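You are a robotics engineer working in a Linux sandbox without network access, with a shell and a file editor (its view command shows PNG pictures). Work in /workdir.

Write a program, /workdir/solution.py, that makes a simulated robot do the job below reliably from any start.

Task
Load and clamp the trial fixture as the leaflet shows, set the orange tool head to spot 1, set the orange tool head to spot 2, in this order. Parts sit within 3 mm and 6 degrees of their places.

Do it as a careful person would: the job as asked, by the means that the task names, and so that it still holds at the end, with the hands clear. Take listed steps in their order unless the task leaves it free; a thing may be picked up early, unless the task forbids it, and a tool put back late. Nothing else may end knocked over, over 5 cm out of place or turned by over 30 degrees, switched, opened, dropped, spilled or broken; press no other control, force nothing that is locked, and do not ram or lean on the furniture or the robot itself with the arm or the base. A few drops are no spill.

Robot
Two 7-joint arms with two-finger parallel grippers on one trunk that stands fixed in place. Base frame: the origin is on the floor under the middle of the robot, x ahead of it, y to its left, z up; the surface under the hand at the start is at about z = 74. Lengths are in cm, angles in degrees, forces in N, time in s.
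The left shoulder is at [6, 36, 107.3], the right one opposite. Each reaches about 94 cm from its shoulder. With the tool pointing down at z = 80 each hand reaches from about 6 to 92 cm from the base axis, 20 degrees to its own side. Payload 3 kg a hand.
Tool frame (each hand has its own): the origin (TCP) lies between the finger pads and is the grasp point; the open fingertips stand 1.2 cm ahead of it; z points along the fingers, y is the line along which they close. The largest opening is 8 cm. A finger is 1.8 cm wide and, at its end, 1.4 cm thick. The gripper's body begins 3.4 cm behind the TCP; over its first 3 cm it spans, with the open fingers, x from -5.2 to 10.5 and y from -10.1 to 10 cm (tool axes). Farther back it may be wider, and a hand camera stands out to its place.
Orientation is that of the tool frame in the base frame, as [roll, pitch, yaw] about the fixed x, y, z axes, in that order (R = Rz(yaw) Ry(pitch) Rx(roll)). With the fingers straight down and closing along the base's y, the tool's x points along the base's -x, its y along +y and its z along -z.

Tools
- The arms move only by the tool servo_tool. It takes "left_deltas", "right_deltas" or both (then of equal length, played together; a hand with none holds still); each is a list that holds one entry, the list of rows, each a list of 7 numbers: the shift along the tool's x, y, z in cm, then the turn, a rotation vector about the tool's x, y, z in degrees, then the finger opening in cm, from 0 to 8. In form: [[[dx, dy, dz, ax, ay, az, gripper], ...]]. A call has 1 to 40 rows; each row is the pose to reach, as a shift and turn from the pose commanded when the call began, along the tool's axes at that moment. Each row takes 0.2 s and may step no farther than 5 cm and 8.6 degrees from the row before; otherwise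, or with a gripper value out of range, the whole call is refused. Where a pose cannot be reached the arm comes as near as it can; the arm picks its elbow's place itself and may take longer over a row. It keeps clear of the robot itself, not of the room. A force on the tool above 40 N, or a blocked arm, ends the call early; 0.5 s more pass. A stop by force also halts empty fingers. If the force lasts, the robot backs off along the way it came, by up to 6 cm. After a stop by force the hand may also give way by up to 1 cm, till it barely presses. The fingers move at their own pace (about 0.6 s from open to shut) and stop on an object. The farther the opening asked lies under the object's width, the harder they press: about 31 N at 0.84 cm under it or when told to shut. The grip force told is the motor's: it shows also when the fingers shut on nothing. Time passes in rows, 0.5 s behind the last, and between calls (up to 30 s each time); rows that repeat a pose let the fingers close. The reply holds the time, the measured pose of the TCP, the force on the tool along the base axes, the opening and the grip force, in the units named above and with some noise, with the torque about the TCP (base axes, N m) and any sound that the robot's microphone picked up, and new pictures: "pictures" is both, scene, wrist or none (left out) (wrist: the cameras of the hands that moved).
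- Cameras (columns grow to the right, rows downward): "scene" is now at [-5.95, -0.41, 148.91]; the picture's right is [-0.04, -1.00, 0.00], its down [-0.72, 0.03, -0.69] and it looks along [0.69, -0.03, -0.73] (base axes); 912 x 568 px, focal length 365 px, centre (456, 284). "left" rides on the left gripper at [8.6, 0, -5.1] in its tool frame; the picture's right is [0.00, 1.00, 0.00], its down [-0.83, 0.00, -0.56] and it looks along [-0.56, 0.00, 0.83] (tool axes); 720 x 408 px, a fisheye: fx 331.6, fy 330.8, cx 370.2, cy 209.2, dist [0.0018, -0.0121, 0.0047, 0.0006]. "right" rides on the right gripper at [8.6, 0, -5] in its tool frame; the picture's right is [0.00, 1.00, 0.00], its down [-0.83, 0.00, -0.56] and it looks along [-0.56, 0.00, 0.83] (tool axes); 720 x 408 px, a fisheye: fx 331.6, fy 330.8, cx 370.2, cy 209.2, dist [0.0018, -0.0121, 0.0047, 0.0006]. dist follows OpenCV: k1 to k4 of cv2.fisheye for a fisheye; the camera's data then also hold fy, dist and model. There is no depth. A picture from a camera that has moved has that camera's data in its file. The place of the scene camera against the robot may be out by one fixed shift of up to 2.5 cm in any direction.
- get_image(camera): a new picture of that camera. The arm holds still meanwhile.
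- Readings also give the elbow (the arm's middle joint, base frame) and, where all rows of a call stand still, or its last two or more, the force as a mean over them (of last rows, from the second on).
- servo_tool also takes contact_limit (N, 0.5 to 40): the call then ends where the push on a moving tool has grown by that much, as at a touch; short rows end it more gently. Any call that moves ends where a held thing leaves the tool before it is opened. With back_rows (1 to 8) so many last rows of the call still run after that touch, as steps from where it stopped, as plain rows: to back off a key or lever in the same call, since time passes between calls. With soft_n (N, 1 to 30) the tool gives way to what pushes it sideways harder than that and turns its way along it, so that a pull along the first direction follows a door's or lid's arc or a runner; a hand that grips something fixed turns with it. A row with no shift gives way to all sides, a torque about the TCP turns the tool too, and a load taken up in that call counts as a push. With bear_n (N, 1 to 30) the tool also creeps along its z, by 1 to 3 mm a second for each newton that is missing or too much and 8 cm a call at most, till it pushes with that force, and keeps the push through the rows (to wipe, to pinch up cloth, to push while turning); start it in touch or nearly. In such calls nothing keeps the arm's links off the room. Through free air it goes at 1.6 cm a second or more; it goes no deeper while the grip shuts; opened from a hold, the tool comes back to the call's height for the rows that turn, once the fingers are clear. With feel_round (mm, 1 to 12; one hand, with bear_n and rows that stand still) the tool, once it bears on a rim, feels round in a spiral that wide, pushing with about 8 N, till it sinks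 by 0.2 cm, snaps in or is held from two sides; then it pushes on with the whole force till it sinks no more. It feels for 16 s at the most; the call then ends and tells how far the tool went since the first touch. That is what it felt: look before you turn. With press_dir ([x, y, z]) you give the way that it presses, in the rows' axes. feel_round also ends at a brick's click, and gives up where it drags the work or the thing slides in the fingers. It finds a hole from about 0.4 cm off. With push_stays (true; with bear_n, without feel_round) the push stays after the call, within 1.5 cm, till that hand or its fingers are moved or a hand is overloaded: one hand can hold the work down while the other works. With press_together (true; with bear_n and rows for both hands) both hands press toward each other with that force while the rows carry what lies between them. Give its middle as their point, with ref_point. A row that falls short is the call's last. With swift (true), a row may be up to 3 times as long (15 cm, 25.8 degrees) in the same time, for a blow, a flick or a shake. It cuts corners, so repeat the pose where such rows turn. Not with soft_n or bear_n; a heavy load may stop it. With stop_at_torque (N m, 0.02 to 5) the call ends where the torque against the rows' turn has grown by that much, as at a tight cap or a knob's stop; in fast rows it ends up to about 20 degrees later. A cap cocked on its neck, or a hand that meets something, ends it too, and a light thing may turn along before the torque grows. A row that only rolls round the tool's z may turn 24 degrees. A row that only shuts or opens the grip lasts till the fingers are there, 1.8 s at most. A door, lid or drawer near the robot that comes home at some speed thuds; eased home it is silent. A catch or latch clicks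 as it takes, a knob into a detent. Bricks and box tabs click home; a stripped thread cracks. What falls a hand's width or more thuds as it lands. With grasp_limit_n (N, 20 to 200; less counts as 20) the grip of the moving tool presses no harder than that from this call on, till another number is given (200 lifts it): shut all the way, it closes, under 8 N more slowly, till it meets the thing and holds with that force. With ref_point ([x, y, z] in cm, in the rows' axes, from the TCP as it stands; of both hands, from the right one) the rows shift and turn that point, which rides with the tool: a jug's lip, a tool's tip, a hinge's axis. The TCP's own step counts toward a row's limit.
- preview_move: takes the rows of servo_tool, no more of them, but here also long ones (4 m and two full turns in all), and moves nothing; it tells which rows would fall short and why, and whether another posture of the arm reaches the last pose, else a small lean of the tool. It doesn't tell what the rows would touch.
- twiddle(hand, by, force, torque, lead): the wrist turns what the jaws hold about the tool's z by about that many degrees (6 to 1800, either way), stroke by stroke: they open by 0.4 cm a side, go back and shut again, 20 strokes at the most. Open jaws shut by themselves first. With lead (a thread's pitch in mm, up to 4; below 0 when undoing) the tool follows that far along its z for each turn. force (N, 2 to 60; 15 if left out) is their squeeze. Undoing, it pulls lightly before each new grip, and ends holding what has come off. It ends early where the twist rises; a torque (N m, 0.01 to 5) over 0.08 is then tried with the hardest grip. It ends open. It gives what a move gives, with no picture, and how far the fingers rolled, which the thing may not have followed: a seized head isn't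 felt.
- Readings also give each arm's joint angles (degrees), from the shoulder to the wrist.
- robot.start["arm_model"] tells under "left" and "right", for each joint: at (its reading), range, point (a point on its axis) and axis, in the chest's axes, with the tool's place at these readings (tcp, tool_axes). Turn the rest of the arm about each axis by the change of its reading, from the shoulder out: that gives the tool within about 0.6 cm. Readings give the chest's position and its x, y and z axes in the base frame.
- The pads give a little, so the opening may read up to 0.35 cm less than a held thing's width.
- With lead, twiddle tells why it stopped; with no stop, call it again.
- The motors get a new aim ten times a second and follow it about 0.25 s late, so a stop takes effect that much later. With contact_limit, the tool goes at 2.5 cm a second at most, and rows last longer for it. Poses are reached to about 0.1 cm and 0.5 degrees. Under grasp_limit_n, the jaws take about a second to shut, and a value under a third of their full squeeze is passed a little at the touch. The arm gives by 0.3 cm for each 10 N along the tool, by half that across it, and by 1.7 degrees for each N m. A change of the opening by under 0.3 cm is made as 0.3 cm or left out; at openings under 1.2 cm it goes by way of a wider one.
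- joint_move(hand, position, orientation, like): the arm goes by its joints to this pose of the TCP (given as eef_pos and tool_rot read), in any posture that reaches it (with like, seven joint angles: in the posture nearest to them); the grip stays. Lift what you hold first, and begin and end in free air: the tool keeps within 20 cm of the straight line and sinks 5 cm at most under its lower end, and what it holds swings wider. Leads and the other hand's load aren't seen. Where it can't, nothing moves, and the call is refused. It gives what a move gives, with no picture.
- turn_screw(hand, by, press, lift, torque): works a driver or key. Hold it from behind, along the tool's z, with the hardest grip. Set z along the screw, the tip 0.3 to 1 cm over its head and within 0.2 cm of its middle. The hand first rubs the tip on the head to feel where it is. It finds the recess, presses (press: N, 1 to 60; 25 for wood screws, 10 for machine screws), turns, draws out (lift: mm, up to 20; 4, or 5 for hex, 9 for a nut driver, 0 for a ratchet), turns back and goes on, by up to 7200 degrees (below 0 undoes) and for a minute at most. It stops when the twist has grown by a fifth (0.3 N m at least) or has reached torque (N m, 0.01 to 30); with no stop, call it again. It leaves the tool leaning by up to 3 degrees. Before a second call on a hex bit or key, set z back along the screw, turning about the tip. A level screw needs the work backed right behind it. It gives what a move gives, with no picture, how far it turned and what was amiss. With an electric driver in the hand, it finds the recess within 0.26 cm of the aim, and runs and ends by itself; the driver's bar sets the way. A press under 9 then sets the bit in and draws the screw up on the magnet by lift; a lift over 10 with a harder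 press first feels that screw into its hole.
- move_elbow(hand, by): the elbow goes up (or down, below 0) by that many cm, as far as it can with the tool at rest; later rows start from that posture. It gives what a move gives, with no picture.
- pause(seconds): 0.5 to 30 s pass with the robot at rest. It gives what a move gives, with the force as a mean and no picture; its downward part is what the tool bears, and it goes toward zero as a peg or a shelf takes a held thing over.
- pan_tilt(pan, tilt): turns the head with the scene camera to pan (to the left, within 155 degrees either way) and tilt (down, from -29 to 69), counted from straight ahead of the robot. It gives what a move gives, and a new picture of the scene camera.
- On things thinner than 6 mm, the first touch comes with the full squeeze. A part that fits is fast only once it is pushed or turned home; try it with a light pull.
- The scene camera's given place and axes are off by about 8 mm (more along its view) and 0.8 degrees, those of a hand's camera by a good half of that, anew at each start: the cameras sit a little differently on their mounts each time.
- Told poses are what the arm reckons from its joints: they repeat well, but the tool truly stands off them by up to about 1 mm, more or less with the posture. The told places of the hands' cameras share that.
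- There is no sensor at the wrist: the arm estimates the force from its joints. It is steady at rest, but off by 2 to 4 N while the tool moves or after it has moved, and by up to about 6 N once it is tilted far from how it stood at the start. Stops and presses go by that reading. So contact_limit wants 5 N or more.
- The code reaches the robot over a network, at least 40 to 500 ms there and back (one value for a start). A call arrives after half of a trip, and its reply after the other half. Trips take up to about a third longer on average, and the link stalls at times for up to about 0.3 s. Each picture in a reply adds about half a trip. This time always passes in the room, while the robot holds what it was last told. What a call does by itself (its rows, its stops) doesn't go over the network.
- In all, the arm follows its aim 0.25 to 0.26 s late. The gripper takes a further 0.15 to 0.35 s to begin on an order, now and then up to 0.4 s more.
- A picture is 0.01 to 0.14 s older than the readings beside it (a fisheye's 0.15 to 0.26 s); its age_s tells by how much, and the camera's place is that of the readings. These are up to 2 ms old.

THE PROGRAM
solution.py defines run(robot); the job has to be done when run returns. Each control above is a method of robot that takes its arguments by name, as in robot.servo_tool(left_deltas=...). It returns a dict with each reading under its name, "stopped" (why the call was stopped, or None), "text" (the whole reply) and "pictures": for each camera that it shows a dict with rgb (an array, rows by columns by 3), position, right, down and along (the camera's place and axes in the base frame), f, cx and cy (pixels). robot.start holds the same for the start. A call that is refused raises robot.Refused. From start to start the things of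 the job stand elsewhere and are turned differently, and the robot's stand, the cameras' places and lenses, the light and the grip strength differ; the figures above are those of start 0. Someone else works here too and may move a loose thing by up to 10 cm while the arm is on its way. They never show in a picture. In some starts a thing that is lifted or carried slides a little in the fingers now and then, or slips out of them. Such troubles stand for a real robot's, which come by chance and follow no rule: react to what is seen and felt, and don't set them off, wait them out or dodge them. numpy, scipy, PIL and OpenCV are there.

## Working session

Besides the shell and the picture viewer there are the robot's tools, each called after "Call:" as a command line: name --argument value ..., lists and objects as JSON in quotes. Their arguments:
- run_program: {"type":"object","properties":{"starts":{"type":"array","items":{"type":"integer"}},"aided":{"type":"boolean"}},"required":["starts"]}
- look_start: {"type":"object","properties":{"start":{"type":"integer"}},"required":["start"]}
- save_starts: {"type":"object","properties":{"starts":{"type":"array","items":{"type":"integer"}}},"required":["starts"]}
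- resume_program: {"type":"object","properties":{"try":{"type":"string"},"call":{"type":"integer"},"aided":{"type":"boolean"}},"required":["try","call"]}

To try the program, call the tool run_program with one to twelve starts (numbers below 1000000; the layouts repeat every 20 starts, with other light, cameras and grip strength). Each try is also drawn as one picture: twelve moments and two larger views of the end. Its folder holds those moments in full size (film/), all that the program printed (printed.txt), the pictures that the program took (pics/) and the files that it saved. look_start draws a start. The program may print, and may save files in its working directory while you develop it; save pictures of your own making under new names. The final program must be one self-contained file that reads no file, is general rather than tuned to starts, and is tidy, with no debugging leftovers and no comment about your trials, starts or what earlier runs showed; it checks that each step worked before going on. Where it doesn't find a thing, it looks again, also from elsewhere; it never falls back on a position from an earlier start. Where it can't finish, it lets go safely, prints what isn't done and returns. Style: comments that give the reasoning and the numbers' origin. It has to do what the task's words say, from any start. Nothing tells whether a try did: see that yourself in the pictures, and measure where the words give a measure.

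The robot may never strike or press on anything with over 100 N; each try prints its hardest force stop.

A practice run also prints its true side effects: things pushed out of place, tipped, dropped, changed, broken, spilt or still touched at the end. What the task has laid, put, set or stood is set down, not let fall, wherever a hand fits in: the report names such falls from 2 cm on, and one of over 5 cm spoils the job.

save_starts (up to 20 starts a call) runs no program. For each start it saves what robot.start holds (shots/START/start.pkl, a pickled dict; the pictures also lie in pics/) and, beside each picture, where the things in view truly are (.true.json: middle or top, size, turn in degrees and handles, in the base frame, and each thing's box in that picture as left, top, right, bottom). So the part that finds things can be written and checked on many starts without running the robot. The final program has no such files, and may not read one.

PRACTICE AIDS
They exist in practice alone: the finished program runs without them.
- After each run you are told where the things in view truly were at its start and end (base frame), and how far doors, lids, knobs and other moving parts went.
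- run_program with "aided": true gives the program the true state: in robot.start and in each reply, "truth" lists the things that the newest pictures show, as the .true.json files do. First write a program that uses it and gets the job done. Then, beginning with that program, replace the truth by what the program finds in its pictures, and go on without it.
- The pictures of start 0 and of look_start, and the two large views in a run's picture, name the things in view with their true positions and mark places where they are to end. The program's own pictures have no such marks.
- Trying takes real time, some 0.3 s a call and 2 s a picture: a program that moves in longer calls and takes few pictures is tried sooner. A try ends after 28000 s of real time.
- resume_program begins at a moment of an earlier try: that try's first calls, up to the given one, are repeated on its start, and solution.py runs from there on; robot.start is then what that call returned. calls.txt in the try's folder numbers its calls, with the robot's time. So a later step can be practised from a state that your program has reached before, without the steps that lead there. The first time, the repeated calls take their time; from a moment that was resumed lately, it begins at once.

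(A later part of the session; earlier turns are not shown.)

```bash
cd /workdir && cat src/d_hand.py && cat -n src/e_cell.py | sed -n 1,230p
```

```text
# ------------------------------------------------------------------------------------ hands

TOUCH = 6  # the lightest touch that the arm tells from the error of its force reading


class Hand:
    """One arm with its gripper and camera."""

    def __init__(self, robot, name):
        self.robot, self.name = robot, name
        self.side = 1 if name == "left" else -1
        self.home = tool(40, 56 * self.side, 106)  # out of the other arm's way, above all things
        self.part, self.grasp = None, None         # what it holds, and how it took it
        self.hold = None                           # the part's pose in the tool's frame
        model = robot.start["arm_model"][name]
        chest = frame(*robot.start["chest position"])
        chest[:3, :3] = np.transpose(robot.start["chest axes"])
        self.pivots = apply(chest, model["point"])
        self.axes = np.array(model["axis"]) @ chest[:3, :3].T
        self.model_angles, self.limits = np.array(model["at"]), np.transpose(model["range"])
        self.read(robot.start)
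        self.model_pose = self.pose
        self.opening = 8.0
        self.eye = inv(self.pose) @ camera_pose(robot.start["pictures"][name])

    def read(self, reply):
        self.pose = frame(*reply[self.name + "_eef_pos"], *reply[self.name + "_tool_rot"][::-1])
        self.width = reply[self.name + "_grip_width"]
        self.angles = np.array(reply[self.name + "_joint angles"])
        self.reply = reply

    def polar(self, pose):
        """Distance and bearing from the shoulder, and about what the last joint must read."""
        x, y = pose[:2, 3] - self.pivots[0, :2]
        bearing = np.degrees(np.arctan2(y, x))
        seam = self.limits[:, 6].mean() - 180  # the middle of what the last joint cannot reach
        return np.hypot(x, y), bearing, (self.side * (yaw_of(pose) - bearing) - seam) % 360 + seam

    def strain(self, pose):
        """A cost that grows towards the limits of the arm's reach and of its wrist."""
        distance, _, wrist = self.polar(pose)
        return ((distance - 54) / 22) ** 4 + ((wrist + 25) / 120) ** 2

    def posture(self, pose):
        """Joint angles that reach a pose with the elbow up and with room to spare, or None."""
        distance, bearing, wrist = self.polar(pose)
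        if norm(apply(pose, [0, 0, -20.7]) - self.pivots[0]) > 80:  # the wrist is out of reach
            return None
        angles = np.array([-self.side * bearing, np.interp(distance, (30, 60, 80), (5, 30, 65)), 0,
                           np.interp(distance, (30, 60, 80), (165, 115, 55)), 0, 30, wrist])
        for _ in range(30):  # damped Newton steps
            link, pivots, axes = np.eye(4), [], []
            for pivot, axis, turn in zip(self.pivots, self.axes, angles - self.model_angles):
                pivots.append(apply(link, pivot))
                axes.append(link[:3, :3] @ axis)
                joint = twist([0, 0, 0, *axis * turn])
                joint[:3, 3] = pivot - apply(joint, pivot)
                link = link @ joint
            now = link @ self.model_pose
            miss = np.r_[pose[:3, 3] - now[:3, 3], untwist(pose @ inv(now))[3:]]
            if norm(miss) < 0.1:
                # The arm will not straighten its elbow beyond 48 degrees, and it swings the elbow
                # out when the wrist comes within 15 degrees of a limit.
                fits = ((angles > self.limits[0] + [10, 10, 10, 46, 15, 15, 15])
                        & (angles < self.limits[1] - [10, 10, 10, 4, 15, 15, 15]))
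                return angles if fits.all() else None
            rates = np.c_[np.radians(np.cross(axes, now[:3, 3] - pivots)), axes].T
            step = rates.T @ np.linalg.solve(rates @ rates.T + 1e-3 * np.eye(6), miss)
            angles = angles + step * min(1, 15 / abs(step).max())
        return None

    def reaches(self, *poses):
        return all(self.posture(pose) is not None for pose in poses)

    def line(self, start, end, step):
        """Poses from start to end, turning the way round that the wrist's range allows."""
        (_, bearing0, wrist0), (_, bearing1, wrist1) = self.polar(start), self.polar(end)
        turn = bearing1 - bearing0 + self.side * (wrist1 - wrist0)
        lean = untwist(inv(frame(yaw=turn) @ start) @ end)[3:]
        shift = end[:3, 3] - start[:3, 3]
        count = max(norm(shift) / step, (abs(turn) + norm(lean)) / 8)
        # Half steps at both ends start and stop the load gently.
        shares = np.cumsum([0.5] + [1] * int(count) + [0.5] if count > 0.5 else [1])
        poses = []
        for share in shares / shares[-1]:
            poses.append(frame(yaw=turn * share) @ start @ twist([0, 0, 0, *lean * share]))
            poses[-1][:3, 3] = start[:3, 3] + shift * share
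        return poses

    def bend(self, start, end):
        """Corners from start to end that stay within reach, and the poses along that way.

        A tilted tool swings the wrist outwards as it turns, so the way may have to bend inwards.
        """
        straight = [start, *self.line(start, end, 2.5)]
        if self.reaches(start, end) and not self.reaches(*straight[::2]):
            middle = straight[len(straight) // 2]
            distance, bearing, _ = self.polar(middle)
            for radius in np.linspace(distance, 45, 5)[1:]:
                via = frame(*apply(frame(yaw=bearing), [radius - distance, 0, 0])) @ middle
                path = [start, *self.line(start, via, 2.5), *self.line(via, end, 2.5)]
                if self.reaches(*path[::2]):
                    return [start, via, end], path
        return [start, end], straight

    def servo(self, poses, **options):
        back = inv(self.pose)
        rows = [[*untwist(back @ pose).tolist(), float(self.opening)] for pose in poses]
        self.read(self.robot.servo_tool(**{self.name + "_deltas": [rows]}, **options))

    def move(self, *corners, step=4.5, **options):
        """Go straight from corner to corner; a stop or a shortfall raises Failed."""
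        poses = [self.pose]
        for corner in corners:
            if len(poses) == 1 or max(gap(poses[-1], corner)) > 0.05:
                poses += self.line(poses[-1], corner, step) + [corner]  # the arm lags by a row
        while len(poses) > 1:
            count = 1  # a call takes 40 rows, and a rotation vector is plain up to half a turn
            while count < min(40, len(poses) - 1) and gap(poses[0], poses[count])[1] < 160:
                count += 1
            self.servo(poses[1:count + 1], **options)
            poses = poses[count:]
            distance, angle = gap(self.pose, poses[0])
            if self.reply["stopped"] or distance > 1.0 or angle > 4:
                raise Failed(f"the {self.name} arm stopped short: {self.reply['stopped']}")
            if len(poses) > 1:
                poses.insert(0, self.pose)

    def lower(self, pose, step):
        """Go towards a pose till something is touched. Returns how much height is left."""
        self.servo(self.line(self.pose, pose, step)[:40], contact_limit=TOUCH)
        return self.pose[2, 3] - pose[2, 3]

    def set_fingers(self, opening, lift=0.0):
        self.opening = opening
        self.servo([raised(self.pose, lift)] * 3)

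    def view(self):
        """A picture from the hand's camera, after a still row that lets the arm come to rest."""
        self.servo([self.pose], pictures="wrist")
        return View(self.reply["pictures"][self.name], self.pose @ self.eye,
                    fingers(self.pose, self.width))

    def points(self):
        """Points all over the hand and what it holds, in the tool's frame."""
        held = [apply(self.hold, self.part.kind.skin)] if self.part else []
        return np.vstack([PALM_SKIN, finger_points(max(self.opening, self.width)), *held])

    def holds(self):
        return self.part is not None and self.width > 0.4 * self.grasp.width
     1	
     2	
     3	# --------------------------------------------------------------------------- getting about
     4	
     5	Stance = collections.namedtuple("Stance", "cost pose opening")  # of a hand round a part
     6	
     7	
     8	def elbow_room(pose, opening, things):
     9	    """The room, up to 1.6, round a hand that comes straight down to a pose.
    10	
    11	    The fingers are known better than the palm. They are checked from a little higher up, as
    12	    their tips are meant to come close to what the part rests on.
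    13	    """
    14	    above = [raised(pose, height) for height in (0.7, 2.7, 4.7)]
    15	    return min(clearance(finger_points(opening), above, things, 1.2).min() + 0.4,
    16	               clearance(PALM_SKIN, [pose, above[2]], things, 1.6).min())
    17	
    18	
    19	def straddle(part, pose, width, things):
    20	    """The stance, at most 0.8 above a pose, in which the fingers go deepest round a part."""
    21	    poses = [raised(pose, height) for height in np.arange(0, 0.81, 0.05)]
    22	    for opening in np.minimum(8, width + np.arange(0.6, 4, 0.3)):
    23	        tips = finger_points(opening)
    24	        play = clearance(tips, [raised(pose, height) for height in (0.4, 1.2, 3)], [part], floor=0)
    25	        if play.min() > (0.18 if opening == 8 else 0.27):
    26	            free = clearance(tips, poses, things, 0.2) > 0.07
    27	            room = elbow_room(poses[free.argmax()], opening, [part, *things]) if free.any() else 0
    28	            cost = 3 * (1.6 - room) ** 2 + free.argmax() / 10
    29	            return Stance(cost, poses[free.argmax()], opening) if room > 0.5 else None
    30	    return None
    31	
    32	
    33	def footing(kind, hold):
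    34	    """The tool pose, over a place on the bench, that stands a held part up there, or None."""
    35	    points = np.vstack([apply(hold, kind.shape.corners), finger_points(0)])
    36	    poses = [resting(tool(0, 0, 0, 0, tilt), points) for tilt in range(-40, 71)]
    37	    best = min((pose for pose in poses if apply(pose, PALM.corners)[:, 2].min() > 0.35),
    38	               key=lambda pose: lean_of(pose @ hold))
    39	    return best if lean_of(best @ hold) < kind.steady else None
    40	
    41	
    42	class Bench:
    43	    """What is known of the things on the bench, and how the hands get about among them."""
    44	
    45	    def __init__(self, robot):
    46	        self.robot = robot
    47	        self.hands = [Hand(robot, "left"), Hand(robot, "right")]
    48	        self.origin = None                              # the fixture's pose
    49	        self.clamps = dict.fromkeys(SPOTS, CLAMP_OPEN)  # each lever's angle
    50	        self.head = PARK                                # y of the tool head
    51	        self.loose, self.loaded = [], []                # things on the bench and in the fixture
    52	
    53	    def lever(self, y, angle):
    54	        return self.origin @ frame(CLAMP_PIVOT[0], y, CLAMP_PIVOT[1], pitch=-angle)
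    55	
    56	    def things(self, *but):
    57	        """All known things, but for the given things and shapes."""
    58	        things = self.loose + self.loaded
    59	        if self.origin is not None:
    60	            things += [Thing(FIXTURE, self.origin),
    61	                       Thing(TOOL_HEAD, self.origin @ frame(y=self.head)),
    62	                       *(Thing(LEVER, self.lever(*clamp)) for clamp in self.clamps.items())]
    63	        return [thing for thing in things if thing not in but and thing.shape not in but]
    64	
    65	    def way_up(self, hand, pose):
    66	        """The pose at or beside this one from which the hand and its load can rise straight up."""
    67	        points, things = hand.points(), self.things()
    68	        best, least = pose, np.inf
    69	        for aside in (0, 1, 2.5, 4, 6):
    70	            for bearing in range(0, 360, 45) if aside else [0]:
    71	                if least > 0.15 * aside:
    72	                    foot = frame(*apply(frame(yaw=bearing), [aside, 0, 0])) @ pose
    73	                    across = np.linspace(pose, foot, int(2 * aside) + 1)
    74	                    room = clearance(points, [raised(foot, height) for height in
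    75	                                              np.arange(1, 12, 1.3)], things, 1.3)
    76	                    cost = 0.15 * aside + ((1.3 - room) ** 2).sum() + 10 * (room < 0.3).sum()
    77	                    if cost < least and (not aside or clearance(points, across, things).min() > 0.2):
    78	                        best, least = foot, cost
    79	        return best
    80	
    81	    def travel(self, hand, goal):
    82	        """Go up, across and down, no higher than need be: a part that slips then falls least."""
    83	        if goal is not hand.home:
    84	            self.park(*(other for other in self.hands if other is not hand))
    85	        points, things = hand.points(), self.things()
    86	        start, end = self.way_up(hand, hand.pose), self.way_up(hand, goal)
    87	        for height in np.arange(TABLE_Z, 125, 1.5):
    88	            a, b = (raised(pose, max(0, height - pose[2, 3])) for pose in (start, end))
    89	            # Loose parts, at most 4.3 high, may have been moved to anywhere on the way.
    90	            if min(apply(pose, points)[:, 2].min() for pose in (a, b)) > TABLE_Z + 5.5:
    91	                corners, path = hand.bend(a, b)
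    92	                if clearance(points, path, things).min() > 1.8:
    93	                    break
    94	        hand.move(start, *corners, end, goal, step=3.5 if hand.part else 4.5)
    95	
    96	    def park(self, *hands):
    97	        for hand in hands:
    98	            if gap(hand.pose, hand.home)[0] > 2:
    99	                self.travel(hand, hand.home)
   100	            if abs(hand.angles[2]) > 10:  # the elbow drifts outwards and never comes back by itself
   101	                hand.read(self.robot.joint_move(
   102	                    hand=hand.name, position=hand.reply[hand.name + "_eef_pos"],
   103	                    orientation=hand.reply[hand.name + "_tool_rot"],
   104	                    like=hand.posture(hand.home).tolist()))
   105	
   106	    def approach(self, hand, goal, opening):
   107	        """Travel with the empty hand, by way of its home if the elbow has to be set right."""
   108	        if abs(hand.angles[2]) > 28:
   109	            self.park(hand)
   110	        if opening > hand.opening + 0.5 and clearance(
   111	                finger_points(opening), [hand.pose], self.things())[0] < 2:
   112	            hand.move(raised(hand.pose, 6))
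   113	        hand.opening = opening
   114	        self.travel(hand, goal)
   115	
   116	    def stances(self, part, pose, grasps, skews=(0,)):
   117	        """The hands' best ways to hold a part that is at a pose: {(hand, grasp): stance}.
   118	
   119	        Fingers that close askew turn the part square to them, which needs room for the part.
   120	        """
   121	        things, result = self.things(part), {}
   122	        for grasp in grasps:
   123	            options = []
   124	            for turn, skew in itertools.product(part.kind.turns, skews):
   125	                stance = pose @ turn @ grasp.pose
   126	                stance[:3, :3] = (frame(yaw=skew) @ stance)[:3, :3]
   127	                if stance[2, 2] > -0.4:
   128	                    continue
   129	                room = elbow_room(stance, grasp.opening(skew), things)
   130	                squared = raised(stance @ inv(grasp.pose), 0.7)
   131	                if room > 0.6 and (not skew or clearance(part.kind.skin, [squared], things)[0] > 0.4):
   132	                    options.append(Stance(3 * (1.6 - room) ** 2 + abs(skew) / 15 + grasp.cost,
   133	                                          stance, grasp.opening(skew)))
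   134	            for hand in self.hands:
   135	                ranked = [o._replace(cost=o.cost + hand.strain(o.pose)) for o in options]
   136	                for option in sorted(ranked, key=lambda option: option.cost):
   137	                    if hand.reaches(option.pose, raised(option.pose, 10)):
   138	                        result[hand, grasp] = option
   139	                        break
   140	        return result
   141	
   142	    def pinches(self, part, turns):
   143	        """The same for a part that has fallen, with grasps made up for the way it lies.
   144	
   145	        The hand may be turned off a waist's line by `turns`, and rolled otherwise than that line:
   146	        the closing fingers bring the part round.
   147	        """
   148	        things, result = self.things(part), {}
   149	        for waist in part.kind.waists:
   150	            lines = np.array([part.pose @ turn @ waist.pose @ frame(yaw=half)
   151	                              for turn in part.kind.turns for half in (0, 180)])
   152	            lines = lines[norm((lines - lines[0])[:, :3, 3], axis=1) < 0.01]
   153	            slopes = abs(lines[:, 2, 1])
   154	            level = lines[slopes < min(0.75, slopes.min() + (0.001 if part.kind.round else 0.4))]
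   155	            yaws = {round(yaw_of(line) + turn) % 360 for line in level for turn in turns}
   156	            for yaw, roll in itertools.product(sorted(yaws), range(-30, 31, 10)):
   157	                axes = frame(*lines[0, :3, 3], yaw, 0, roll)
   158	                line = lines[(lines[:, :3, 1] @ axes[:3, 1]).argmax()]
   159	                swing = np.cross(axes[:3, :3].T @ line[:3, 1], [0, 1, 0])
   160	                skew = np.degrees(np.arcsin(min(1, norm(swing))))
   161	                if skew > min(50, 90 / waist.width, 200 / max(part.kind.size) + abs(roll) + 10):
   162	                    continue
   163	                squared = (axes @ twist([0, 0, 0, *swing * skew / (norm(swing) + 1e-9)])
   164	                           @ inv(axes) @ part.pose)
   165	                for tilt in (-30, -15, 0, 20, 40):
   166	                    stance = straddle(part, axes @ tool(0, 0, 0.3, 0, tilt), waist.width, things)
   167	                    if stance is None:
   168	                        continue
   169	                    grasp = Grasp(inv(squared) @ stance.pose, waist.width)
   170	                    cost = stance.cost + waist.cost + skew / 10 + (abs(tilt) + abs(roll)) / 40
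   171	                    for hand in self.hands:
   172	                        if hand.reaches(stance.pose, raised(stance.pose, 10)):
   173	                            result[hand, grasp] = stance._replace(cost=cost + hand.strain(stance.pose))
   174	        return result
   175	
   176	
   177	# ---------------------------------------------------------------------------------- looking
   178	
   179	LEVEL = [1, 1, 0.02, 0.01, 0.01, 10]  # the freedom of a thing that stands on a known surface
   180	FALLEN = [1, 1, 0.5, 10, 10, 10]      # and of one that lies anyhow
   181	
   182	BENCH_MIDDLE = (0, -12, 0)  # in the fixture's frame; the search reaches 72 cm to all sides
   183	
   184	# Each hand's pictures of the fixture and of its half of the bench (mirrored for the right hand):
   185	# x and y of the point looked at, the camera's distance, and the tool's yaw and tilt.
   186	SURVEY = [(0, 4, 40, 0, 5), (2, 0, 24, 30, 10), (0, 0, 24, -50, 28), (0, 4, 24, -90, 0),
   187	          (-12, 12, 31, -40, 30), (8, 38, 31, -50, 25), (-7, 40, 31, 0, 15)]
   188	
   189	
   190	class Survey(Bench):
   191	    """Finds the things on the bench."""
   192	
   193	    def __init__(self, robot):
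   194	        super().__init__(robot)
   195	        self.overview = []                         # pictures of the whole bench as it was at first
   196	        self.turn = -25                            # how the last search's views were turned
   197	        self.lost = collections.defaultdict(list)  # for each kind, the poses where one went missing
   198	
   199	    def look(self, hand, target, distance, yaw, tilt):
   200	        """A picture of a point, from as near to the given view as the hand can safely get."""
   201	        pose = tool(*target, yaw, tilt) @ frame(*-apply(hand.eye, [0, 0, distance]))
   202	        points = np.vstack([PALM_SKIN, finger_points(8)])
   203	        for _ in range(40):
   204	            if clearance(points, [pose], self.things())[0] < 2.9:
   205	                pose = raised(pose, 2)
   206	            elif not hand.reaches(pose):
   207	                pose = frame(*0.06 * (tool(55, 30 * hand.side, 100) - pose)[:3, 3]) @ pose
   208	            else:
   209	                break
   210	        self.approach(hand, pose, 8.0)
   211	        return hand.view()
   212	
   213	    def look_around(self, target, distance, turn=0):
   214	        """Pictures of a point by the nearer hand, from one side after the other."""
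   215	        hand = min(self.hands, key=lambda hand: abs(hand.polar(frame(*target))[0] - 50))
   216	        bearing = hand.polar(frame(*target))[1]
   217	        for yaw, tilt in ((20, 20), (-70, 10), (-140, 10)):
   218	            yield self.look(hand, target, distance, bearing + (yaw + turn) * hand.side, tilt)
   219	
   220	    def spot_fixture(self):
   221	        """Place the fixture to a few cm by its maroon plate in the scene camera."""
   222	        picture = self.robot.start["pictures"]["scene"]
   223	        for pan in (None, 0, 35, -35):
   224	            if pan is not None:
   225	                self.park(*self.hands)
   226	                picture = self.robot.pan_tilt(pan=pan, tilt=48)["pictures"]["scene"]
   227	            views = [View(picture, camera_pose(picture))]
   228	            centre = np.array([60, 0, TABLE_Z + PLATE_TOP])
   229	            for plate in patches(views, [], MAROON, FIXTURE.high - FIXTURE.low, centre, 60, 1):
   230	                yaw = (yaw_of(plate) + 90) % 180 - 90  # its clamps face the robot
```

```bash
cd /workdir && cat -n src/e_cell.py | sed -n 230,460p
```

```text
   230	                yaw = (yaw_of(plate) + 90) % 180 - 90  # its clamps face the robot
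   231	                starts = [frame(*plate[:2, 3], TABLE_Z, yaw + turn) @ frame(*-FIXTURE.middle[:2])
   232	                          for turn in range(-9, 10, 3)]
   233	                pose = refine(FIXTURE, scan(FIXTURE, starts, views, [], 7, 0.7), views, LEVEL)
   234	                if agreement(FIXTURE, pose, views) > 0.25:
   235	                    self.origin = pose
   236	                    return
   237	        raise Failed("the fixture is not to be seen")
   238	
   239	    def calibrate(self, hand, views):
   240	        """Find the fixture's pose and how the camera really sits on the hand."""
   241	        things = self.things(FIXTURE)
   242	        tools = [view.pose @ inv(hand.eye) for view in views]
   243	
   244	        def model(x):
   245	            return (self.origin @ twist([*x[:3], 0, 0, x[3]]),
   246	                    [pose @ twist(x[4:]) @ hand.eye for pose in tools])
   247	
   248	        def adjust(spread, reaches):
   249	            x = fit(FIXTURE, views, model, spread, things, reaches)
   250	            self.origin, hand.eye = model(x)[0], twist(x[4:]) @ hand.eye
   251	
   252	        # The fixture tells how the camera is turned. Where it sits is told better by the hand's
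   253	        # own pads, since that is free of the millimetre by which the arm misjudges its pose.
   254	        adjust([1, 1, 0.05, 1] + [0.6] * 6, (8, 8, 5, 3, 2, 1.2))
   255	        shift = fit(PADS, views, lambda x: (np.eye(4), [frame(*x) @ hand.eye] * len(views)),
   256	                    [0.2] * 3, reaches=(5, 3, 2, 1.2, 1))
   257	        hand.eye = frame(*shift) @ hand.eye
   258	        adjust([0.2] * 4 + [0.001] * 3 + [0.05] * 3, (3, 2, 1.2))
   259	        for view, pose in zip(views, tools):
   260	            view.pose = pose @ hand.eye
   261	        dbg('calib', hand.name, untwist(self.origin), untwist(hand.eye), shift, agreement(FIXTURE, self.origin, views, things))
   262	        if agreement(FIXTURE, self.origin, views, things) < 0.45:
   263	            raise Failed(f"the {hand.name} camera does not make out the fixture")
   264	
   265	    def levels(self, point):
   266	        """The heights of the surfaces within 3 cm of a point that a part could lie on."""
   267	        heights = [TABLE_Z]
   268	        for thing in self.things():
   269	            local = apply(inv(thing.pose), point)
   270	            for corners in thing.shape.solids:
   271	                low, high = corners.min(0), corners.max(0)
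   272	                top = apply(thing.pose, corners)[:, 2].max()
   273	                if ((local > low - 3)[:2].all() and (local < high + 3)[:2].all()
   274	                        and (high - low)[:2].prod() > 8 and top < TABLE_Z + 5
   275	                        and all(abs(top - height) > 0.35 for height in heights)):
   276	                    heights.append(top)
   277	        return heights
   278	
   279	    def tiles(self, views, centre, radius):
   280	        """Places 6 cm apart, on or beside the bench's wood, on each surface that is there."""
   281	        wood, grid = plan_view(views, self.things(), WOOD, np.r_[centre[:2], TABLE_Z], radius, 6)
   282	        return [frame(*point[:2], height)
   283	                for point in grid[cv2.dilate(wood, np.ones((3, 3), np.uint8)) > -0.5]
   284	                if any(20 < hand.polar(frame(*point))[0] < 90 for hand in self.hands)
   285	                for height in self.levels(point)]
   286	
   287	    def leads(self, kind, views, centre, radius):
   288	        """Batches of leads to upright things, the likeliest first. A lead is a list of poses."""
   289	        if kind is LEAFLETS:  # it matters only where it stands close behind the fixture
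   290	            yield [[self.origin @ frame(x, y, 0, yaw) for x in (22, 28, 34)
   291	                    for yaw in range(-20, 21, 4)] for y in range(-18, 13, 6)]
   292	            return
   293	        if kind is NUTS:
   294	            yield [[board.pose @ frame(x, y, RIB_TOP, yaw) for yaw in range(0, 60, 12)]
   295	                   for board in self.loose if board.kind is BOARDS for x in (-6, 0) for y in (-3, 3)]
   296	        if not kind.small:  # it shows as a grey patch
   297	            height = TABLE_Z + kind.shape.solids[0][:, 2].max()
   298	            leads = [[frame(*patch[:2, 3], TABLE_Z, yaw_of(patch) + half + k * kind.yaw_step)
   299	                      for half in range(0, 360 // len(kind.turns), 180) for k in range(-3, 4)]
   300	                     for patch in patches(views, self.things(), GREY, kind.size,
   301	                                          np.r_[centre[:2], height], radius + max(kind.size), 48)]
   302	            for first in range(0, len(leads), 8):  # the floor beside the bench is grey too
   303	                yield leads[first:first + 8]
   304	        if kind.small or (kind is BRACKETS and radius < 20):  # else it takes too long
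   305	            yaws = [0] if kind.round else np.arange(0, 360 / len(kind.turns), kind.yaw_step)
   306	            yield [[tile @ frame(yaw=yaw) for yaw in yaws]
   307	                   for tile in self.tiles(views, centre, radius)]
   308	
   309	    def fallen_leads(self, kind, views, lost, radius):
   310	        """The same for a part that may have tumbled from the pose where it was lost."""
   311	        spin = 25 if kind is MEMBERS else 180  # the long cross member hardly turns as it falls
   312	        yaws = yaw_of(lost) + np.arange(-spin, spin, kind.yaw_step)
   313	        tiles = self.tiles(views, lost[:3, 3], radius)
   314	        for pitch, roll in kind.falls if radius < 20 else kind.falls[:1]:
   315	            rests = [resting(frame(0, 0, 0, yaw, pitch, roll), kind.shape.corners) for yaw in yaws]
   316	            yield [[tile @ rest for rest in rests] for tile in tiles]
   317	
   318	    def missing(self, kind):
   319	        return max(1, len(kind.seats)) - sum(t.kind is kind for t in self.loose + self.loaded)
   320	
   321	    def forget(self, part):
   322	        self.loose = [other for other in self.loose if other is not part]
   323	        self.lost[part.kind].insert(0, part.pose)
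   324	
   325	    def match(self, kind, starts, views, things, span, spread):
   326	        """A thing of this kind fitted within `span` of the start poses: its agreement and pose."""
   327	        pose = scan(kind.shape, starts, views, things, span, span / 12)
   328	        if spread is FALLEN:
   329	            # The height of a small part is better known from what it rests on than it is seen.
   330	            spread = [*spread[:2], 0.005 if kind.small else spread[2], *spread[3:]]
   331	            cameras = [view.pose for view in views]
   332	            place, start = pose @ inv(resting(pose, kind.shape.corners)), pose
   333	
   334	            def model(x):
   335	                turned = resting(twist([0, 0, 0, *x[3:]]) @ start, kind.shape.corners)
   336	                return frame(*x[:3]) @ place @ turned, cameras
   337	
   338	            pose = model(fit(kind.shape, views, model, spread, things, (4, 3, 3, 2, 2, 1.2, 1)))[0]
   339	        else:
   340	            spread = [*spread[:5], 0.001 if kind.round else spread[5]]
   341	            pose = refine(kind.shape, pose, views, spread, things)
   342	        dbg('match', kind.name, untwist(pose), agreement(kind.shape, pose, views, things), len(views), span)
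   343	        return agreement(kind.shape, pose, views, things), pose
   344	
   345	    def confirm(self, part, views, span):
   346	        """Measure a part anew, or forget it if it is gone. Returns whether it is still there."""
   347	        spread = LEVEL if lean_of(part.pose) < 0.5 else FALLEN
   348	        score, pose = self.match(part.kind, [part.pose], views, self.things(part), span, spread)
   349	        if score > part.kind.proof:
   350	            part.pose = pose
   351	        else:
   352	            self.forget(part)
   353	        return score > part.kind.proof
   354	
   355	    def follow(self, kind, starts, views, spread):
   356	        """Follow up a lead. Returns the agreement and the pose, if there is anything to it."""
   357	        shape, things = kind.shape, self.things()
   358	        shown = best_views(views, shape, starts[len(starts) // 2], things, 3)
   359	        if len(views) <= 3:
   360	            shown = views
   361	        pose = scan(shape, starts, shown, things, 3.3, 0.275)
   362	        if agreement(shape, pose, shown, things) < 0.1:
   363	            return None
   364	        shown = best_views(views, shape, pose, things, 4)
   365	        if len(shown) < (2 if kind.small else 1):  # in one picture any screw looks like a pin
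   366	            return None
   367	        score, pose = self.match(kind, [pose], shown, things, 1, spread)
   368	        if spread is FALLEN:  # edges that were there before it fell are not its own
   369	            before = best_views(self.overview, shape, pose, things, 3)
   370	            score -= max(0, agreement(shape, pose, before, things) - 0.05)
   371	        # A real part rests on something and reaches into nothing.
   372	        rests = not kind.seats or abs(clearance(kind.skin, [pose], things)[0]) < 0.3
   373	        return (score, pose) if rests and score > 0.6 * kind.proof else None
   374	
   375	    def candidates(self, kind, batches, views, spread):
   376	        """New parts that the leads seem to show, with their agreement, while any is missing."""
   377	        seen = []
   378	        for leads in batches if self.missing(kind) else ():
   379	            found = filter(None, [self.follow(kind, starts, views, spread) for starts in leads])
   380	            for score, pose in sorted(found, key=lambda find: -find[0]):
   381	                part = Part(kind, pose)
   382	                others = self.loose + self.loaded + [other for best, other in seen if best > score]
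   383	                if all(norm(part.middle - other.middle) > min(kind.size[:2]) * 0.9
   384	                       for other in others if other.kind is kind):
   385	                    seen.append((score, part))
   386	                    dbg('found', kind.name, part.middle, yaw_of(pose), lean_of(pose), score)
   387	                    yield score, part
   388	                    if not self.missing(kind):
   389	                        return
   390	
   391	    def collect(self, kind, batches, views, spread):
   392	        for score, part in self.candidates(kind, batches, views, spread):
   393	            if score > kind.proof:
   394	                self.loose.append(part)
   395	
   396	    def take_stock(self, views, centre, radius):
   397	        """Forget what the pictures show to be gone, and search them for all that is missing."""
   398	        for part in list(self.loose):
   399	            shown = best_views(views, part.shape, part.pose, self.things(part), 3)
   400	            if shown and part.kind is not LEAFLETS and norm(part.middle - centre) < radius + 10:
   401	                self.confirm(part, shown, 0.6)
   402	        for kind in (LEAFLETS, BOARDS, MEMBERS, BRACKETS, NUTS, PINS):  # large things hide small
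   403	            self.collect(kind, self.leads(kind, views, centre, radius), views, LEVEL)
   404	
   405	    def survey(self, turn=0):
   406	        """Look over the whole bench with both hands; `turn` gives other points of view."""
   407	        overview = []
   408	        for hand in self.hands:
   409	            views = []
   410	            for x, y, distance, yaw, tilt in SURVEY:
   411	                views.append(self.look(hand, apply(self.origin, [x, y * hand.side, 0]), distance,
   412	                                       (yaw + turn) * hand.side, tilt))
   413	                if len(views) == 1 and not self.overview:
   414	                    # The scene camera's error is undone before the hand goes down.
   415	                    starts = [self.origin @ frame(yaw=yaw) for yaw in (-3, -1.5, 0, 1.5, 3)]
   416	                    self.origin = refine(FIXTURE, scan(FIXTURE, starts, views, [], 7, 0.4), views,
   417	                                         LEVEL, reaches=(8, 5, 3, 2))
   418	            if not self.overview:
   419	                self.calibrate(hand, views)
   420	            overview += views
   421	        self.take_stock(overview, apply(self.origin, BENCH_MIDDLE), 72)
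   422	        return overview
   423	
   424	    def examine(self, kind, candidates):
   425	        """Look closely at the likeliest candidates, and try each way that a part can lie there."""
   426	        for _, part in itertools.islice(candidates, 3):
   427	            views = list(self.look_around(part.middle, 15 + max(kind.size) / 3, self.turn))
   428	            self.collect(kind, self.leads(kind, views, part.middle, 0), views, LEVEL)
   429	            lost = frame(*part.middle, yaw_of(part.pose))
   430	            self.collect(kind, [sum(self.fallen_leads(kind, views, lost, 0), [])], views, FALLEN)
   431	
   432	    def search(self, kind):
   433	        """Look for parts near where they were lost, from several sides, and then everywhere."""
   434	        self.turn = {0: 50, 50: -25, -25: 0}[self.turn]  # so that no search repeats the last one
   435	        for lost in self.lost[kind][:self.missing(kind)]:
   436	            centre, views = np.r_[lost[:2, 3], TABLE_Z + 1], []
   437	            for view in self.look_around(centre, 27, self.turn):
   438	                views.append(view)
   439	                if len(views) > 1:
   440	                    self.take_stock(views, centre, 12)
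   441	                if len(views) > 2:
   442	                    leads = self.fallen_leads(kind, views, lost, 12 if kind.small else 6)
   443	                    self.examine(kind, self.candidates(kind, leads, views, FALLEN))
   444	                if not self.missing(kind):
   445	                    return
   446	        views, middle = self.survey(self.turn - 35), self.origin @ frame(*BENCH_MIDDLE)
   447	        leads = self.leads(kind, views, middle[:3, 3], 72)
   448	        self.examine(kind, self.candidates(kind, leads, views, LEVEL))
   449	        if kind is PINS:  # only they roll far
   450	            leads = self.fallen_leads(kind, views, middle, 72)
   451	            self.examine(kind, self.candidates(kind, leads, views, FALLEN))
```

```bash
cd /workdir && cat -n src/f_job.py
```

```text
     1	
     2	
     3	# ---------------------------------------------------------------------------------- the job
     4	
     5	class Job(Survey):
     6	    """The steps of the task. Each checks its own result and raises Failed if that is amiss."""
     7	
     8	    def prepare(self):
     9	        self.spot_fixture()
    10	        self.overview = self.survey()
    11	
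    12	    def fixture_in(self, view, near, *held):
    13	        """The fixture's pose as one picture has it, which takes in the arm's error just there."""
    14	        return refine(FIXTURE, self.origin, [view], [0.1, 0.1, 0.06, 0.04, 0.04, 0.1],
    15	                      [*self.things(FIXTURE), *held], about=near)
    16	
    17	    def options(self, part, at_goal):
    18	        """Ways to pick a part up: cost, part, hand, grasp and stance.
    19	
    20	        Each time that the part will have to be set down on its way costs 100.
    21	        """
    22	        kind, options = part.kind, []
    23	        if lean_of(part.pose) < 8:
    24	            skews = (0, -12, 12, -24, 24, -36, 36) if kind is BRACKETS else (0,)
    25	            for key, stance in self.stances(part, part.pose, kind.grasps, skews).items():
    26	                options.append((stance.cost + at_goal.get(key, [100])[0], part, *key, stance))
    27	        for turns in ((0,), (-16, 16), (-48, -32, 32, 48)):
    28	            for key, stance in self.pinches(part, turns).items() if not options else ():
    29	                stands = footing(kind, inv(key[1].pose)) is not None
    30	                options.append((stance.cost + (100 if stands else 200), part, *key, stance))
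    31	        return options
    32	
    33	    def choose(self, kind, goal):
    34	        """The best option to serve a goal. A part that fell on the fixture is taken first."""
    35	        at_goal = self.stances(Part(kind, goal), goal, kind.grasps)
    36	        parts = [part for part in self.loose if part.kind is kind]
    37	        in_the_way = [part for part in parts if part.pose[2, 3] > TABLE_Z + 1 and
    38	                      FIXTURE.distance(apply(inv(self.origin), [part.pose[:3, 3]]))[0] < 1.5]
    39	        options = [option for part in in_the_way or parts for option in self.options(part, at_goal)]
    40	        if not options:
    41	            for part in in_the_way or parts:  # it may have been seen wrongly
    42	                self.forget(part)
    43	            raise Failed(f"no {kind.name} is found where a hand can take it")
    44	        best = min(options, key=lambda option: option[0])
    45	        dbg('choose', kind.name, best[0], best[2].name, best[3].pose[:3, 3], best[4].pose[:3, 3], 'yaw', yaw_of(best[4].pose), 'tilt', np.degrees(np.arcsin(best[4].pose[2, 0])), best[4].opening)
    46	        return best[1:]
    47	
    48	    def pick(self, part, hand, grasp, stance):
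    49	        held = inv(part.pose) @ stance.pose
    50	        self.approach(hand, raised(stance.pose, 8), stance.opening)
    51	        # Someone may move the part at any time, so it is measured again up to the last moment.
    52	        for span in (1.2, 0.4):
    53	            if span < 1:
    54	                hand.move(raised(part.pose @ held, 3), step=2)
    55	            if not self.confirm(part, [hand.view()], span):
    56	                raise Failed(f"the {part.kind.name} is no longer where it was")
    57	        left = hand.lower(part.pose @ held, 0.5)
    58	        if left < 0.3:
    59	            hand.set_fingers(0)
    60	        play = 0.3 if grasp in part.kind.grasps else 0.6  # a fallen part may stay a little askew
    61	        if left >= 0.3 or not -min(play, 0.6 * grasp.width) < hand.width - grasp.width < play:
    62	            hand.set_fingers(stance.opening)
    63	            hand.move(raised(hand.pose, 4), step=1.5)
    64	            self.forget(part)
    65	            raise Failed(f"the {part.kind.name} did not come between the fingers as it should")
    66	        self.loose.remove(part)
    67	        # The pads centre the part and square it up; along them it stays where it was.
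    68	        drift = untwist(inv(hand.pose) @ part.pose @ held) * [1, 0, 1, 0, 1, 0]
    69	        hand.part, hand.grasp, hand.hold = part, grasp, twist(drift) @ inv(grasp.pose)
    70	        hand.move(raised(hand.pose, 1.1), step=0.6)
    71	
    72	    def measure_hold(self, hand):
    73	        """See how the part sits in the fingers, where it can slide and swivel between the pads."""
    74	        view, part = hand.view(), hand.part
    75	        if not hand.holds():
    76	            raise Failed(f"the {part.kind.name} has slipped out")
    77	        shape, views = part.shape, [view]
    78	        same = refine(shape, hand.pose @ hand.hold, views, [0.03, 0.03, 0.03, 0.2, 0.2, 0.3],
    79	                      about=hand.pose)
    80	        # A part slides down by its weight. Of a small one, a single picture cannot tell a slide
    81	        # along the line of sight, so only large ones are also searched for along the pads.
    82	        plumb = tool(*hand.pose[:3, 3], yaw_of(hand.pose))
    83	        along = 0.15 if part.kind.small else 1
    84	        starts = [hand.pose @ frame(pitch=swivel) @ hand.hold for swivel in range(-24, 25, 4)]
    85	        slid = scan(shape, starts, views, [], 1.2, 0.08, (plumb[:3, [0, 2]] * [along, 1]).T)
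    86	        slid = refine(shape, slid, views, [0.2 * along, 0.03, 0.2, 0.2, 3, 0.3], about=plumb)
    87	        scores = [agreement(shape, pose, views) for pose in (same, slid)]
    88	        dbg('hold same', untwist(inv(hand.pose) @ same @ inv(hand.hold)), scores[0], 'slid', untwist(inv(hand.pose) @ slid @ inv(hand.hold)), scores[1])
    89	        part.pose = slid if scores[1] > scores[0] + 0.08 else same  # more freedom always gains a bit
    90	        hand.hold = inv(hand.pose) @ part.pose
    91	        return view
    92	
    93	    def stance_at(self, hand, goal):
    94	        """The tool pose that brings the held part to a goal, or None."""
    95	        grasp = Grasp(inv(hand.hold), hand.grasp.width)
    96	        stance = self.stances(hand.part, goal, [grasp]).get((hand, grasp))
    97	        return stance.pose if stance and hand.grasp in hand.part.kind.grasps else None
    98	
    99	    def release(self, hand):
   100	        """Let go of the held part, which counts as lost till it is seen again."""
   101	        hand.part.pose = hand.pose @ hand.hold
   102	        self.forget(hand.part)
   103	        hand.part = None
   104	        hand.set_fingers(hand.grasp.opening(), lift=0.2)  # which takes the push off the fingertips
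   105	        hand.move(raised(hand.pose, 1), raised(hand.pose, 5.8), step=2)
   106	
   107	    def take_up(self):
   108	        """Sort out what a setback has left in the hands. Returns the hand that holds a part."""
   109	        for hand in self.hands:
   110	            if hand.part and not hand.holds():
   111	                self.forget(Part(hand.part.kind, hand.pose @ hand.hold))
   112	                hand.part = None
   113	            elif hand.part and hand.reply["stopped"] and clearance(
   114	                    hand.part.kind.skin, [hand.pose @ hand.hold], self.things())[0] < 0.5:
   115	                self.release(hand)  # it has caught on something, which is not to be forced
   116	        return next((hand for hand in self.hands if hand.part), None)
   117	
   118	    def free_places(self, kind):
   119	        """Points on bare bench with room for a part and a hand, those in easiest reach first."""
   120	        radius = norm(kind.size[:2]) / 2
   121	        wood, grid = plan_view(self.overview, self.things(), WOOD, self.origin[:3, 3], 50, 1)
   122	        # Closing the gaps counts in the places where parts lay when the pictures were taken.
   123	        bench = cv2.morphologyEx((wood > 0.3).astype(np.uint8), cv2.MORPH_CLOSE, np.ones((9, 9)))
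   124	        inside = cv2.distanceTransform(bench, cv2.DIST_L2, 3) > radius + 4
   125	        places = [frame(*point[:2], TABLE_Z) for point in grid[::3, ::3][inside[::3, ::3]]]
   126	        ring = np.vstack([circle(0, 0, 1, r, 16) for r in np.arange(0, radius + 4.5)])
   127	        room = clearance(ring, places, self.things()) if places else []
   128	        return sorted((place for place, free in zip(places, room) if free > 0.95),
   129	                      key=lambda place: max(abs(hand.polar(place)[0] - 45) for hand in self.hands))
   130	
   131	    def set_aside(self, hand, goal=None):
   132	        """Set the held part on the bench, where and as a new grasp best takes it to the goal.
   133	
   134	        If the hand cannot tilt far enough to stand it up, it is laid down as it lay before.
   135	        """
   136	        part, kind = hand.part, hand.part.kind
   137	        at_goal = {} if goal is None else self.stances(part, goal, kind.grasps)
   138	        over = footing(kind, hand.hold)
   139	        stands = over is not None
   140	        if not stands:
   141	            over = resting(hand.pose, apply(hand.hold, part.shape.corners))
   142	        things, options = self.things(), []
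   143	        for place, yaw in itertools.product(self.free_places(kind)[:60:3], range(0, 360, 30)):
   144	            pose = place @ frame(yaw=yaw) @ over
   145	            if elbow_room(pose, 7, things) > 0.3 and hand.reaches(pose, raised(pose, 10)):
   146	                lies = pose @ hand.hold
   147	                if stands:
   148	                    lies = frame(*lies[:2, 3], TABLE_Z, yaw_of(lies))
   149	                onward = [option[0] for option in self.options(Part(kind, lies), at_goal)]
   150	                options.append((min(onward, default=300) + hand.strain(pose), pose, lies))
   151	                if len(options) > 40 or options[-1][0] < 3 + len(options) / 4 or goal is None:
   152	                    break
   153	        if not options:
   154	            raise Failed(f"there is no room to set the {kind.name} down")
   155	        _, pose, lies = min(options, key=lambda option: option[0])
   156	        dbg('aside', _, pose[:3, 3], yaw_of(pose), lean_of(pose @ hand.hold), len(options))
   157	        self.travel(hand, raised(pose, 3))
   158	        hand.move(raised(pose, 1), step=1.5)
   159	        hand.lower(raised(pose, -0.1), 0.15)
   160	        self.release(hand)
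   161	        if hand.grasp in kind.grasps:  # then it stands just where it was put
   162	            self.loose.append(Part(kind, lies))
   163	
   164	    def insert(self, hand, seat, stance):
   165	        """Aim the held part at its seat and lower it home."""
   166	        part = hand.part
   167	        seat = inv(self.origin) @ stance @ hand.hold  # the same seat, turned as the hand has it
   168	        self.travel(hand, raised(stance, 4))
   169	        for width in (3, 5, 7):
   170	            for _ in range(3):
   171	                view = self.measure_hold(hand)
   172	                stance = self.fixture_in(view, self.origin @ seat, part) @ seat @ inv(hand.hold)
   173	                distance, angle = gap(hand.pose, raised(stance, 4))
   174	                dbg('aim', stance[:3, 3], distance, angle)
   175	                if distance < 0.5 and angle < 3:
   176	                    break
   177	                hand.move(raised(stance, 4), step=1)
   178	            hand.move(raised(stance, 2.5), step=0.8)
   179	            left = hand.lower(raised(stance, -0.1), 0.25)
   180	            if left > 0.3 and hand.holds():
   181	                hand.servo([hand.pose] * 3, bear_n=10, feel_round=width,
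   182	                           press_dir=(-hand.pose[2, :3]).tolist())
   183	                left = hand.pose[2, 3] - stance[2, 3]
   184	            dbg('left', left, hand.pose[:3, 3] - stance[:3, 3])
   185	            if left < 0.3 or not hand.holds():
   186	                self.release(hand)
   187	                return
   188	            hand.move(raised(hand.pose, 4 - left), step=0.8)
   189	        self.set_aside(hand)
   190	        raise Failed(f"the {part.kind.name} does not go home")
   191	
   192	    def check_seat(self, kind, seat, views):
   193	        """Count a part as loaded if a picture shows it within 3 mm and 6 degrees of its seat."""
   194	        for view in views:
   195	            goal = self.fixture_in(view, self.origin @ seat) @ seat
   196	            score, pose = self.match(kind, [goal], [view], self.things(), 0.12,
   197	                                     [0.03, 0.03, 0.1, 0.3, 0.3, 5])
   198	            dbg('seat', untwist(inv(goal) @ pose), score)
   199	            if score > kind.proof and np.all(np.array(gap(goal, pose)) < (0.3, 6)):
   200	                self.loaded.append(Part(kind, self.origin @ seat))
   201	                del self.lost[kind][0]
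   202	                return True
   203	        return False
   204	
   205	    def load(self, kind, seat):
   206	        """Bring one part into its seat, carrying on from wherever the last attempt broke off."""
   207	        goal = self.origin @ seat
   208	        for _ in range(4):  # a part may need to be set down to change the grasp or the hand
   209	            hand = self.take_up()
   210	            if hand is None:
   211	                if self.missing(kind):
   212	                    fell_near = any(norm((pose - goal)[:2, 3]) < 4 for pose in self.lost[kind][:1])
   213	                    if fell_near and self.check_seat(kind, seat, self.look_around(goal[:3, 3], 18)):
   214	                        return
   215	                    self.search(kind)
   216	                part, hand, grasp, stance = self.choose(kind, goal)
   217	                self.pick(part, hand, grasp, stance)
   218	            stance = self.stance_at(hand, goal)
   219	            if stance is None:
   220	                self.set_aside(hand, goal)
   221	                continue
   222	            self.insert(hand, seat, stance)
   223	            if not self.check_seat(kind, seat, [hand.view()]):
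   224	                raise Failed(f"the {kind.name} is not seen in its seat")
   225	            return
   226	        raise Failed(f"no grasp takes the {kind.name} to its seat")
   227	
   228	    def hand_for(self, path):
   229	        able = [hand for hand in self.hands if hand.reaches(*path)]
   230	        if not able:
   231	            raise Failed("it is out of reach")
   232	        return min(able, key=lambda hand: max(map(hand.strain, path)))
   233	
   234	    def take_hold(self, hand, pose, width):
   235	        """Come down on a handle of this width and grip it."""
   236	        self.approach(hand, raised(pose, 4), width + 2)
   237	        if hand.lower(pose, 0.5) < 0.5:
   238	            hand.set_fingers(0)
   239	        if abs(hand.width - width) > 0.4:
   240	            self.let_go(hand, width)
   241	            raise Failed("the fingers missed the handle")
   242	
   243	    def let_go(self, hand, width):
   244	        hand.set_fingers(width + 2)
   245	        hand.move(raised(hand.pose, 6), step=2)
   246	
   247	    def shut_clamp(self, y):
   248	        """Pinch the red grip 6.8 cm from the pivot and swing it up, a little past its catch."""
   249	        # The grip swivels between the pads, so the hand need only follow a part of the turn.
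   250	        arc = [tool(*apply(self.lever(y, angle), [0, 0, 6.8]), yaw_of(self.origin), 25 - 0.3 * angle)
   251	               for angle in np.linspace(self.clamps[y], -2, 20)]
   252	        hand = self.hand_for(arc[::6])
   253	        self.take_hold(hand, arc[0], 1.6)
   254	        hand.servo(arc + arc[-1:])
   255	        self.let_go(hand, 1.6)
   256	        self.clamps[y] = 0
   257	        views = [self.look(hand, self.lever(y, 0)[:3, 3], 22, -50 * hand.side, 5)]
   258	        scores = {angle: agreement(LEVER, self.lever(y, angle), views, self.things(LEVER))
   259	                  for angle in range(0, 90, 2)}
   260	        self.clamps[y] = max(scores, key=scores.get)
   261	        dbg('clamp', self.clamps[y], np.array(list(scores.values()))[:8])
   262	        if self.clamps[y] > 2:
   263	            raise Failed("the clamp is not shut")
   264	
   265	    def set_head(self, y):
   266	        """Slide the tool head by its knob into the detent of a spot, and leave it there."""
   267	        start, end = (self.origin @ tool(KNOB[0], at, KNOB[1]) for at in (self.head, y))
   268	        hand = self.hand_for([start, end])
   269	        self.take_hold(hand, start, 2.2)
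   270	        hand.servo(hand.line(hand.pose, end, 1.0) + [end] * 2)
   271	        self.head = apply(inv(self.origin), hand.pose[:3, 3])[1]
   272	        self.let_go(hand, 2.2)
   273	        view = self.look(hand, apply(self.origin, [2, self.head, 8]), 26, yaw_of(self.origin), -5)
   274	        origin = self.fixture_in(view, self.origin @ frame(y=y))
   275	        pose = refine(TOOL_HEAD, origin @ frame(y=self.head), [view],
   276	                      [0.01, 0.5, 0.01, 0.01, 0.01, 0.01], self.things(TOOL_HEAD), about=origin,
   277	                      reaches=(8, 5, 3, 2, 1.2))
   278	        dbg('head', self.head, apply(inv(origin), pose[:3, 3])[1], agreement(TOOL_HEAD, pose, [view]))
   279	        self.head = apply(inv(origin), pose[:3, 3])[1]
   280	        if abs(self.head - y) > 0.25:
   281	            raise Failed(f"the tool head stands {abs(self.head - y):.1f} cm off the spot")
   282	
   283	    def withdraw(self):
   284	        """Set down whatever is still held, and take the hands clear."""
   285	        holder = self.take_up()
   286	        if holder:
   287	            self.set_aside(holder)
   288	        for hand in self.hands:
   289	            if hand.opening == 0:
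   290	                self.let_go(hand, min(hand.width, 6))
   291	        self.park(*self.hands)
   292	
   293	
   294	def attempt(robot, name, step, *arguments):
   295	    """Try a step several times: parts get moved, slide and slip. Returns whether it worked."""
   296	    for _ in range(6):
   297	        try:
   298	            step(*arguments)
   299	            return True
   300	        except (Failed, robot.Refused) as setback:
   301	            print(f"{name}: {setback}")
   302	    return False
   303	
   304	
   305	def run(robot):
   306	    job = Job(robot)
   307	    steps = [("find the fixture and the parts", job.prepare)]
   308	    for kind in (PINS, MEMBERS, BRACKETS, NUTS):
   309	        steps += [(f"load {kind.name} {number}", job.load, kind, seat)
   310	                  for number, seat in enumerate(kind.seats, 1)]
   311	    steps += [(f"shut clamp {number}", job.shut_clamp, y) for number, y in enumerate(SPOTS, 1)]
   312	    steps += [(f"set the tool head to spot {number}", job.set_head, y)
   313	              for number, y in enumerate(SPOTS, 1)]
   314	    while steps and attempt(robot, *steps[0]):
   315	        del steps[0]
   316	    attempt(robot, "take the hands clear", job.withdraw)
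   317	    print("Not done: " + ", ".join(step[0] for step in steps) if steps else "The job is done.")
```

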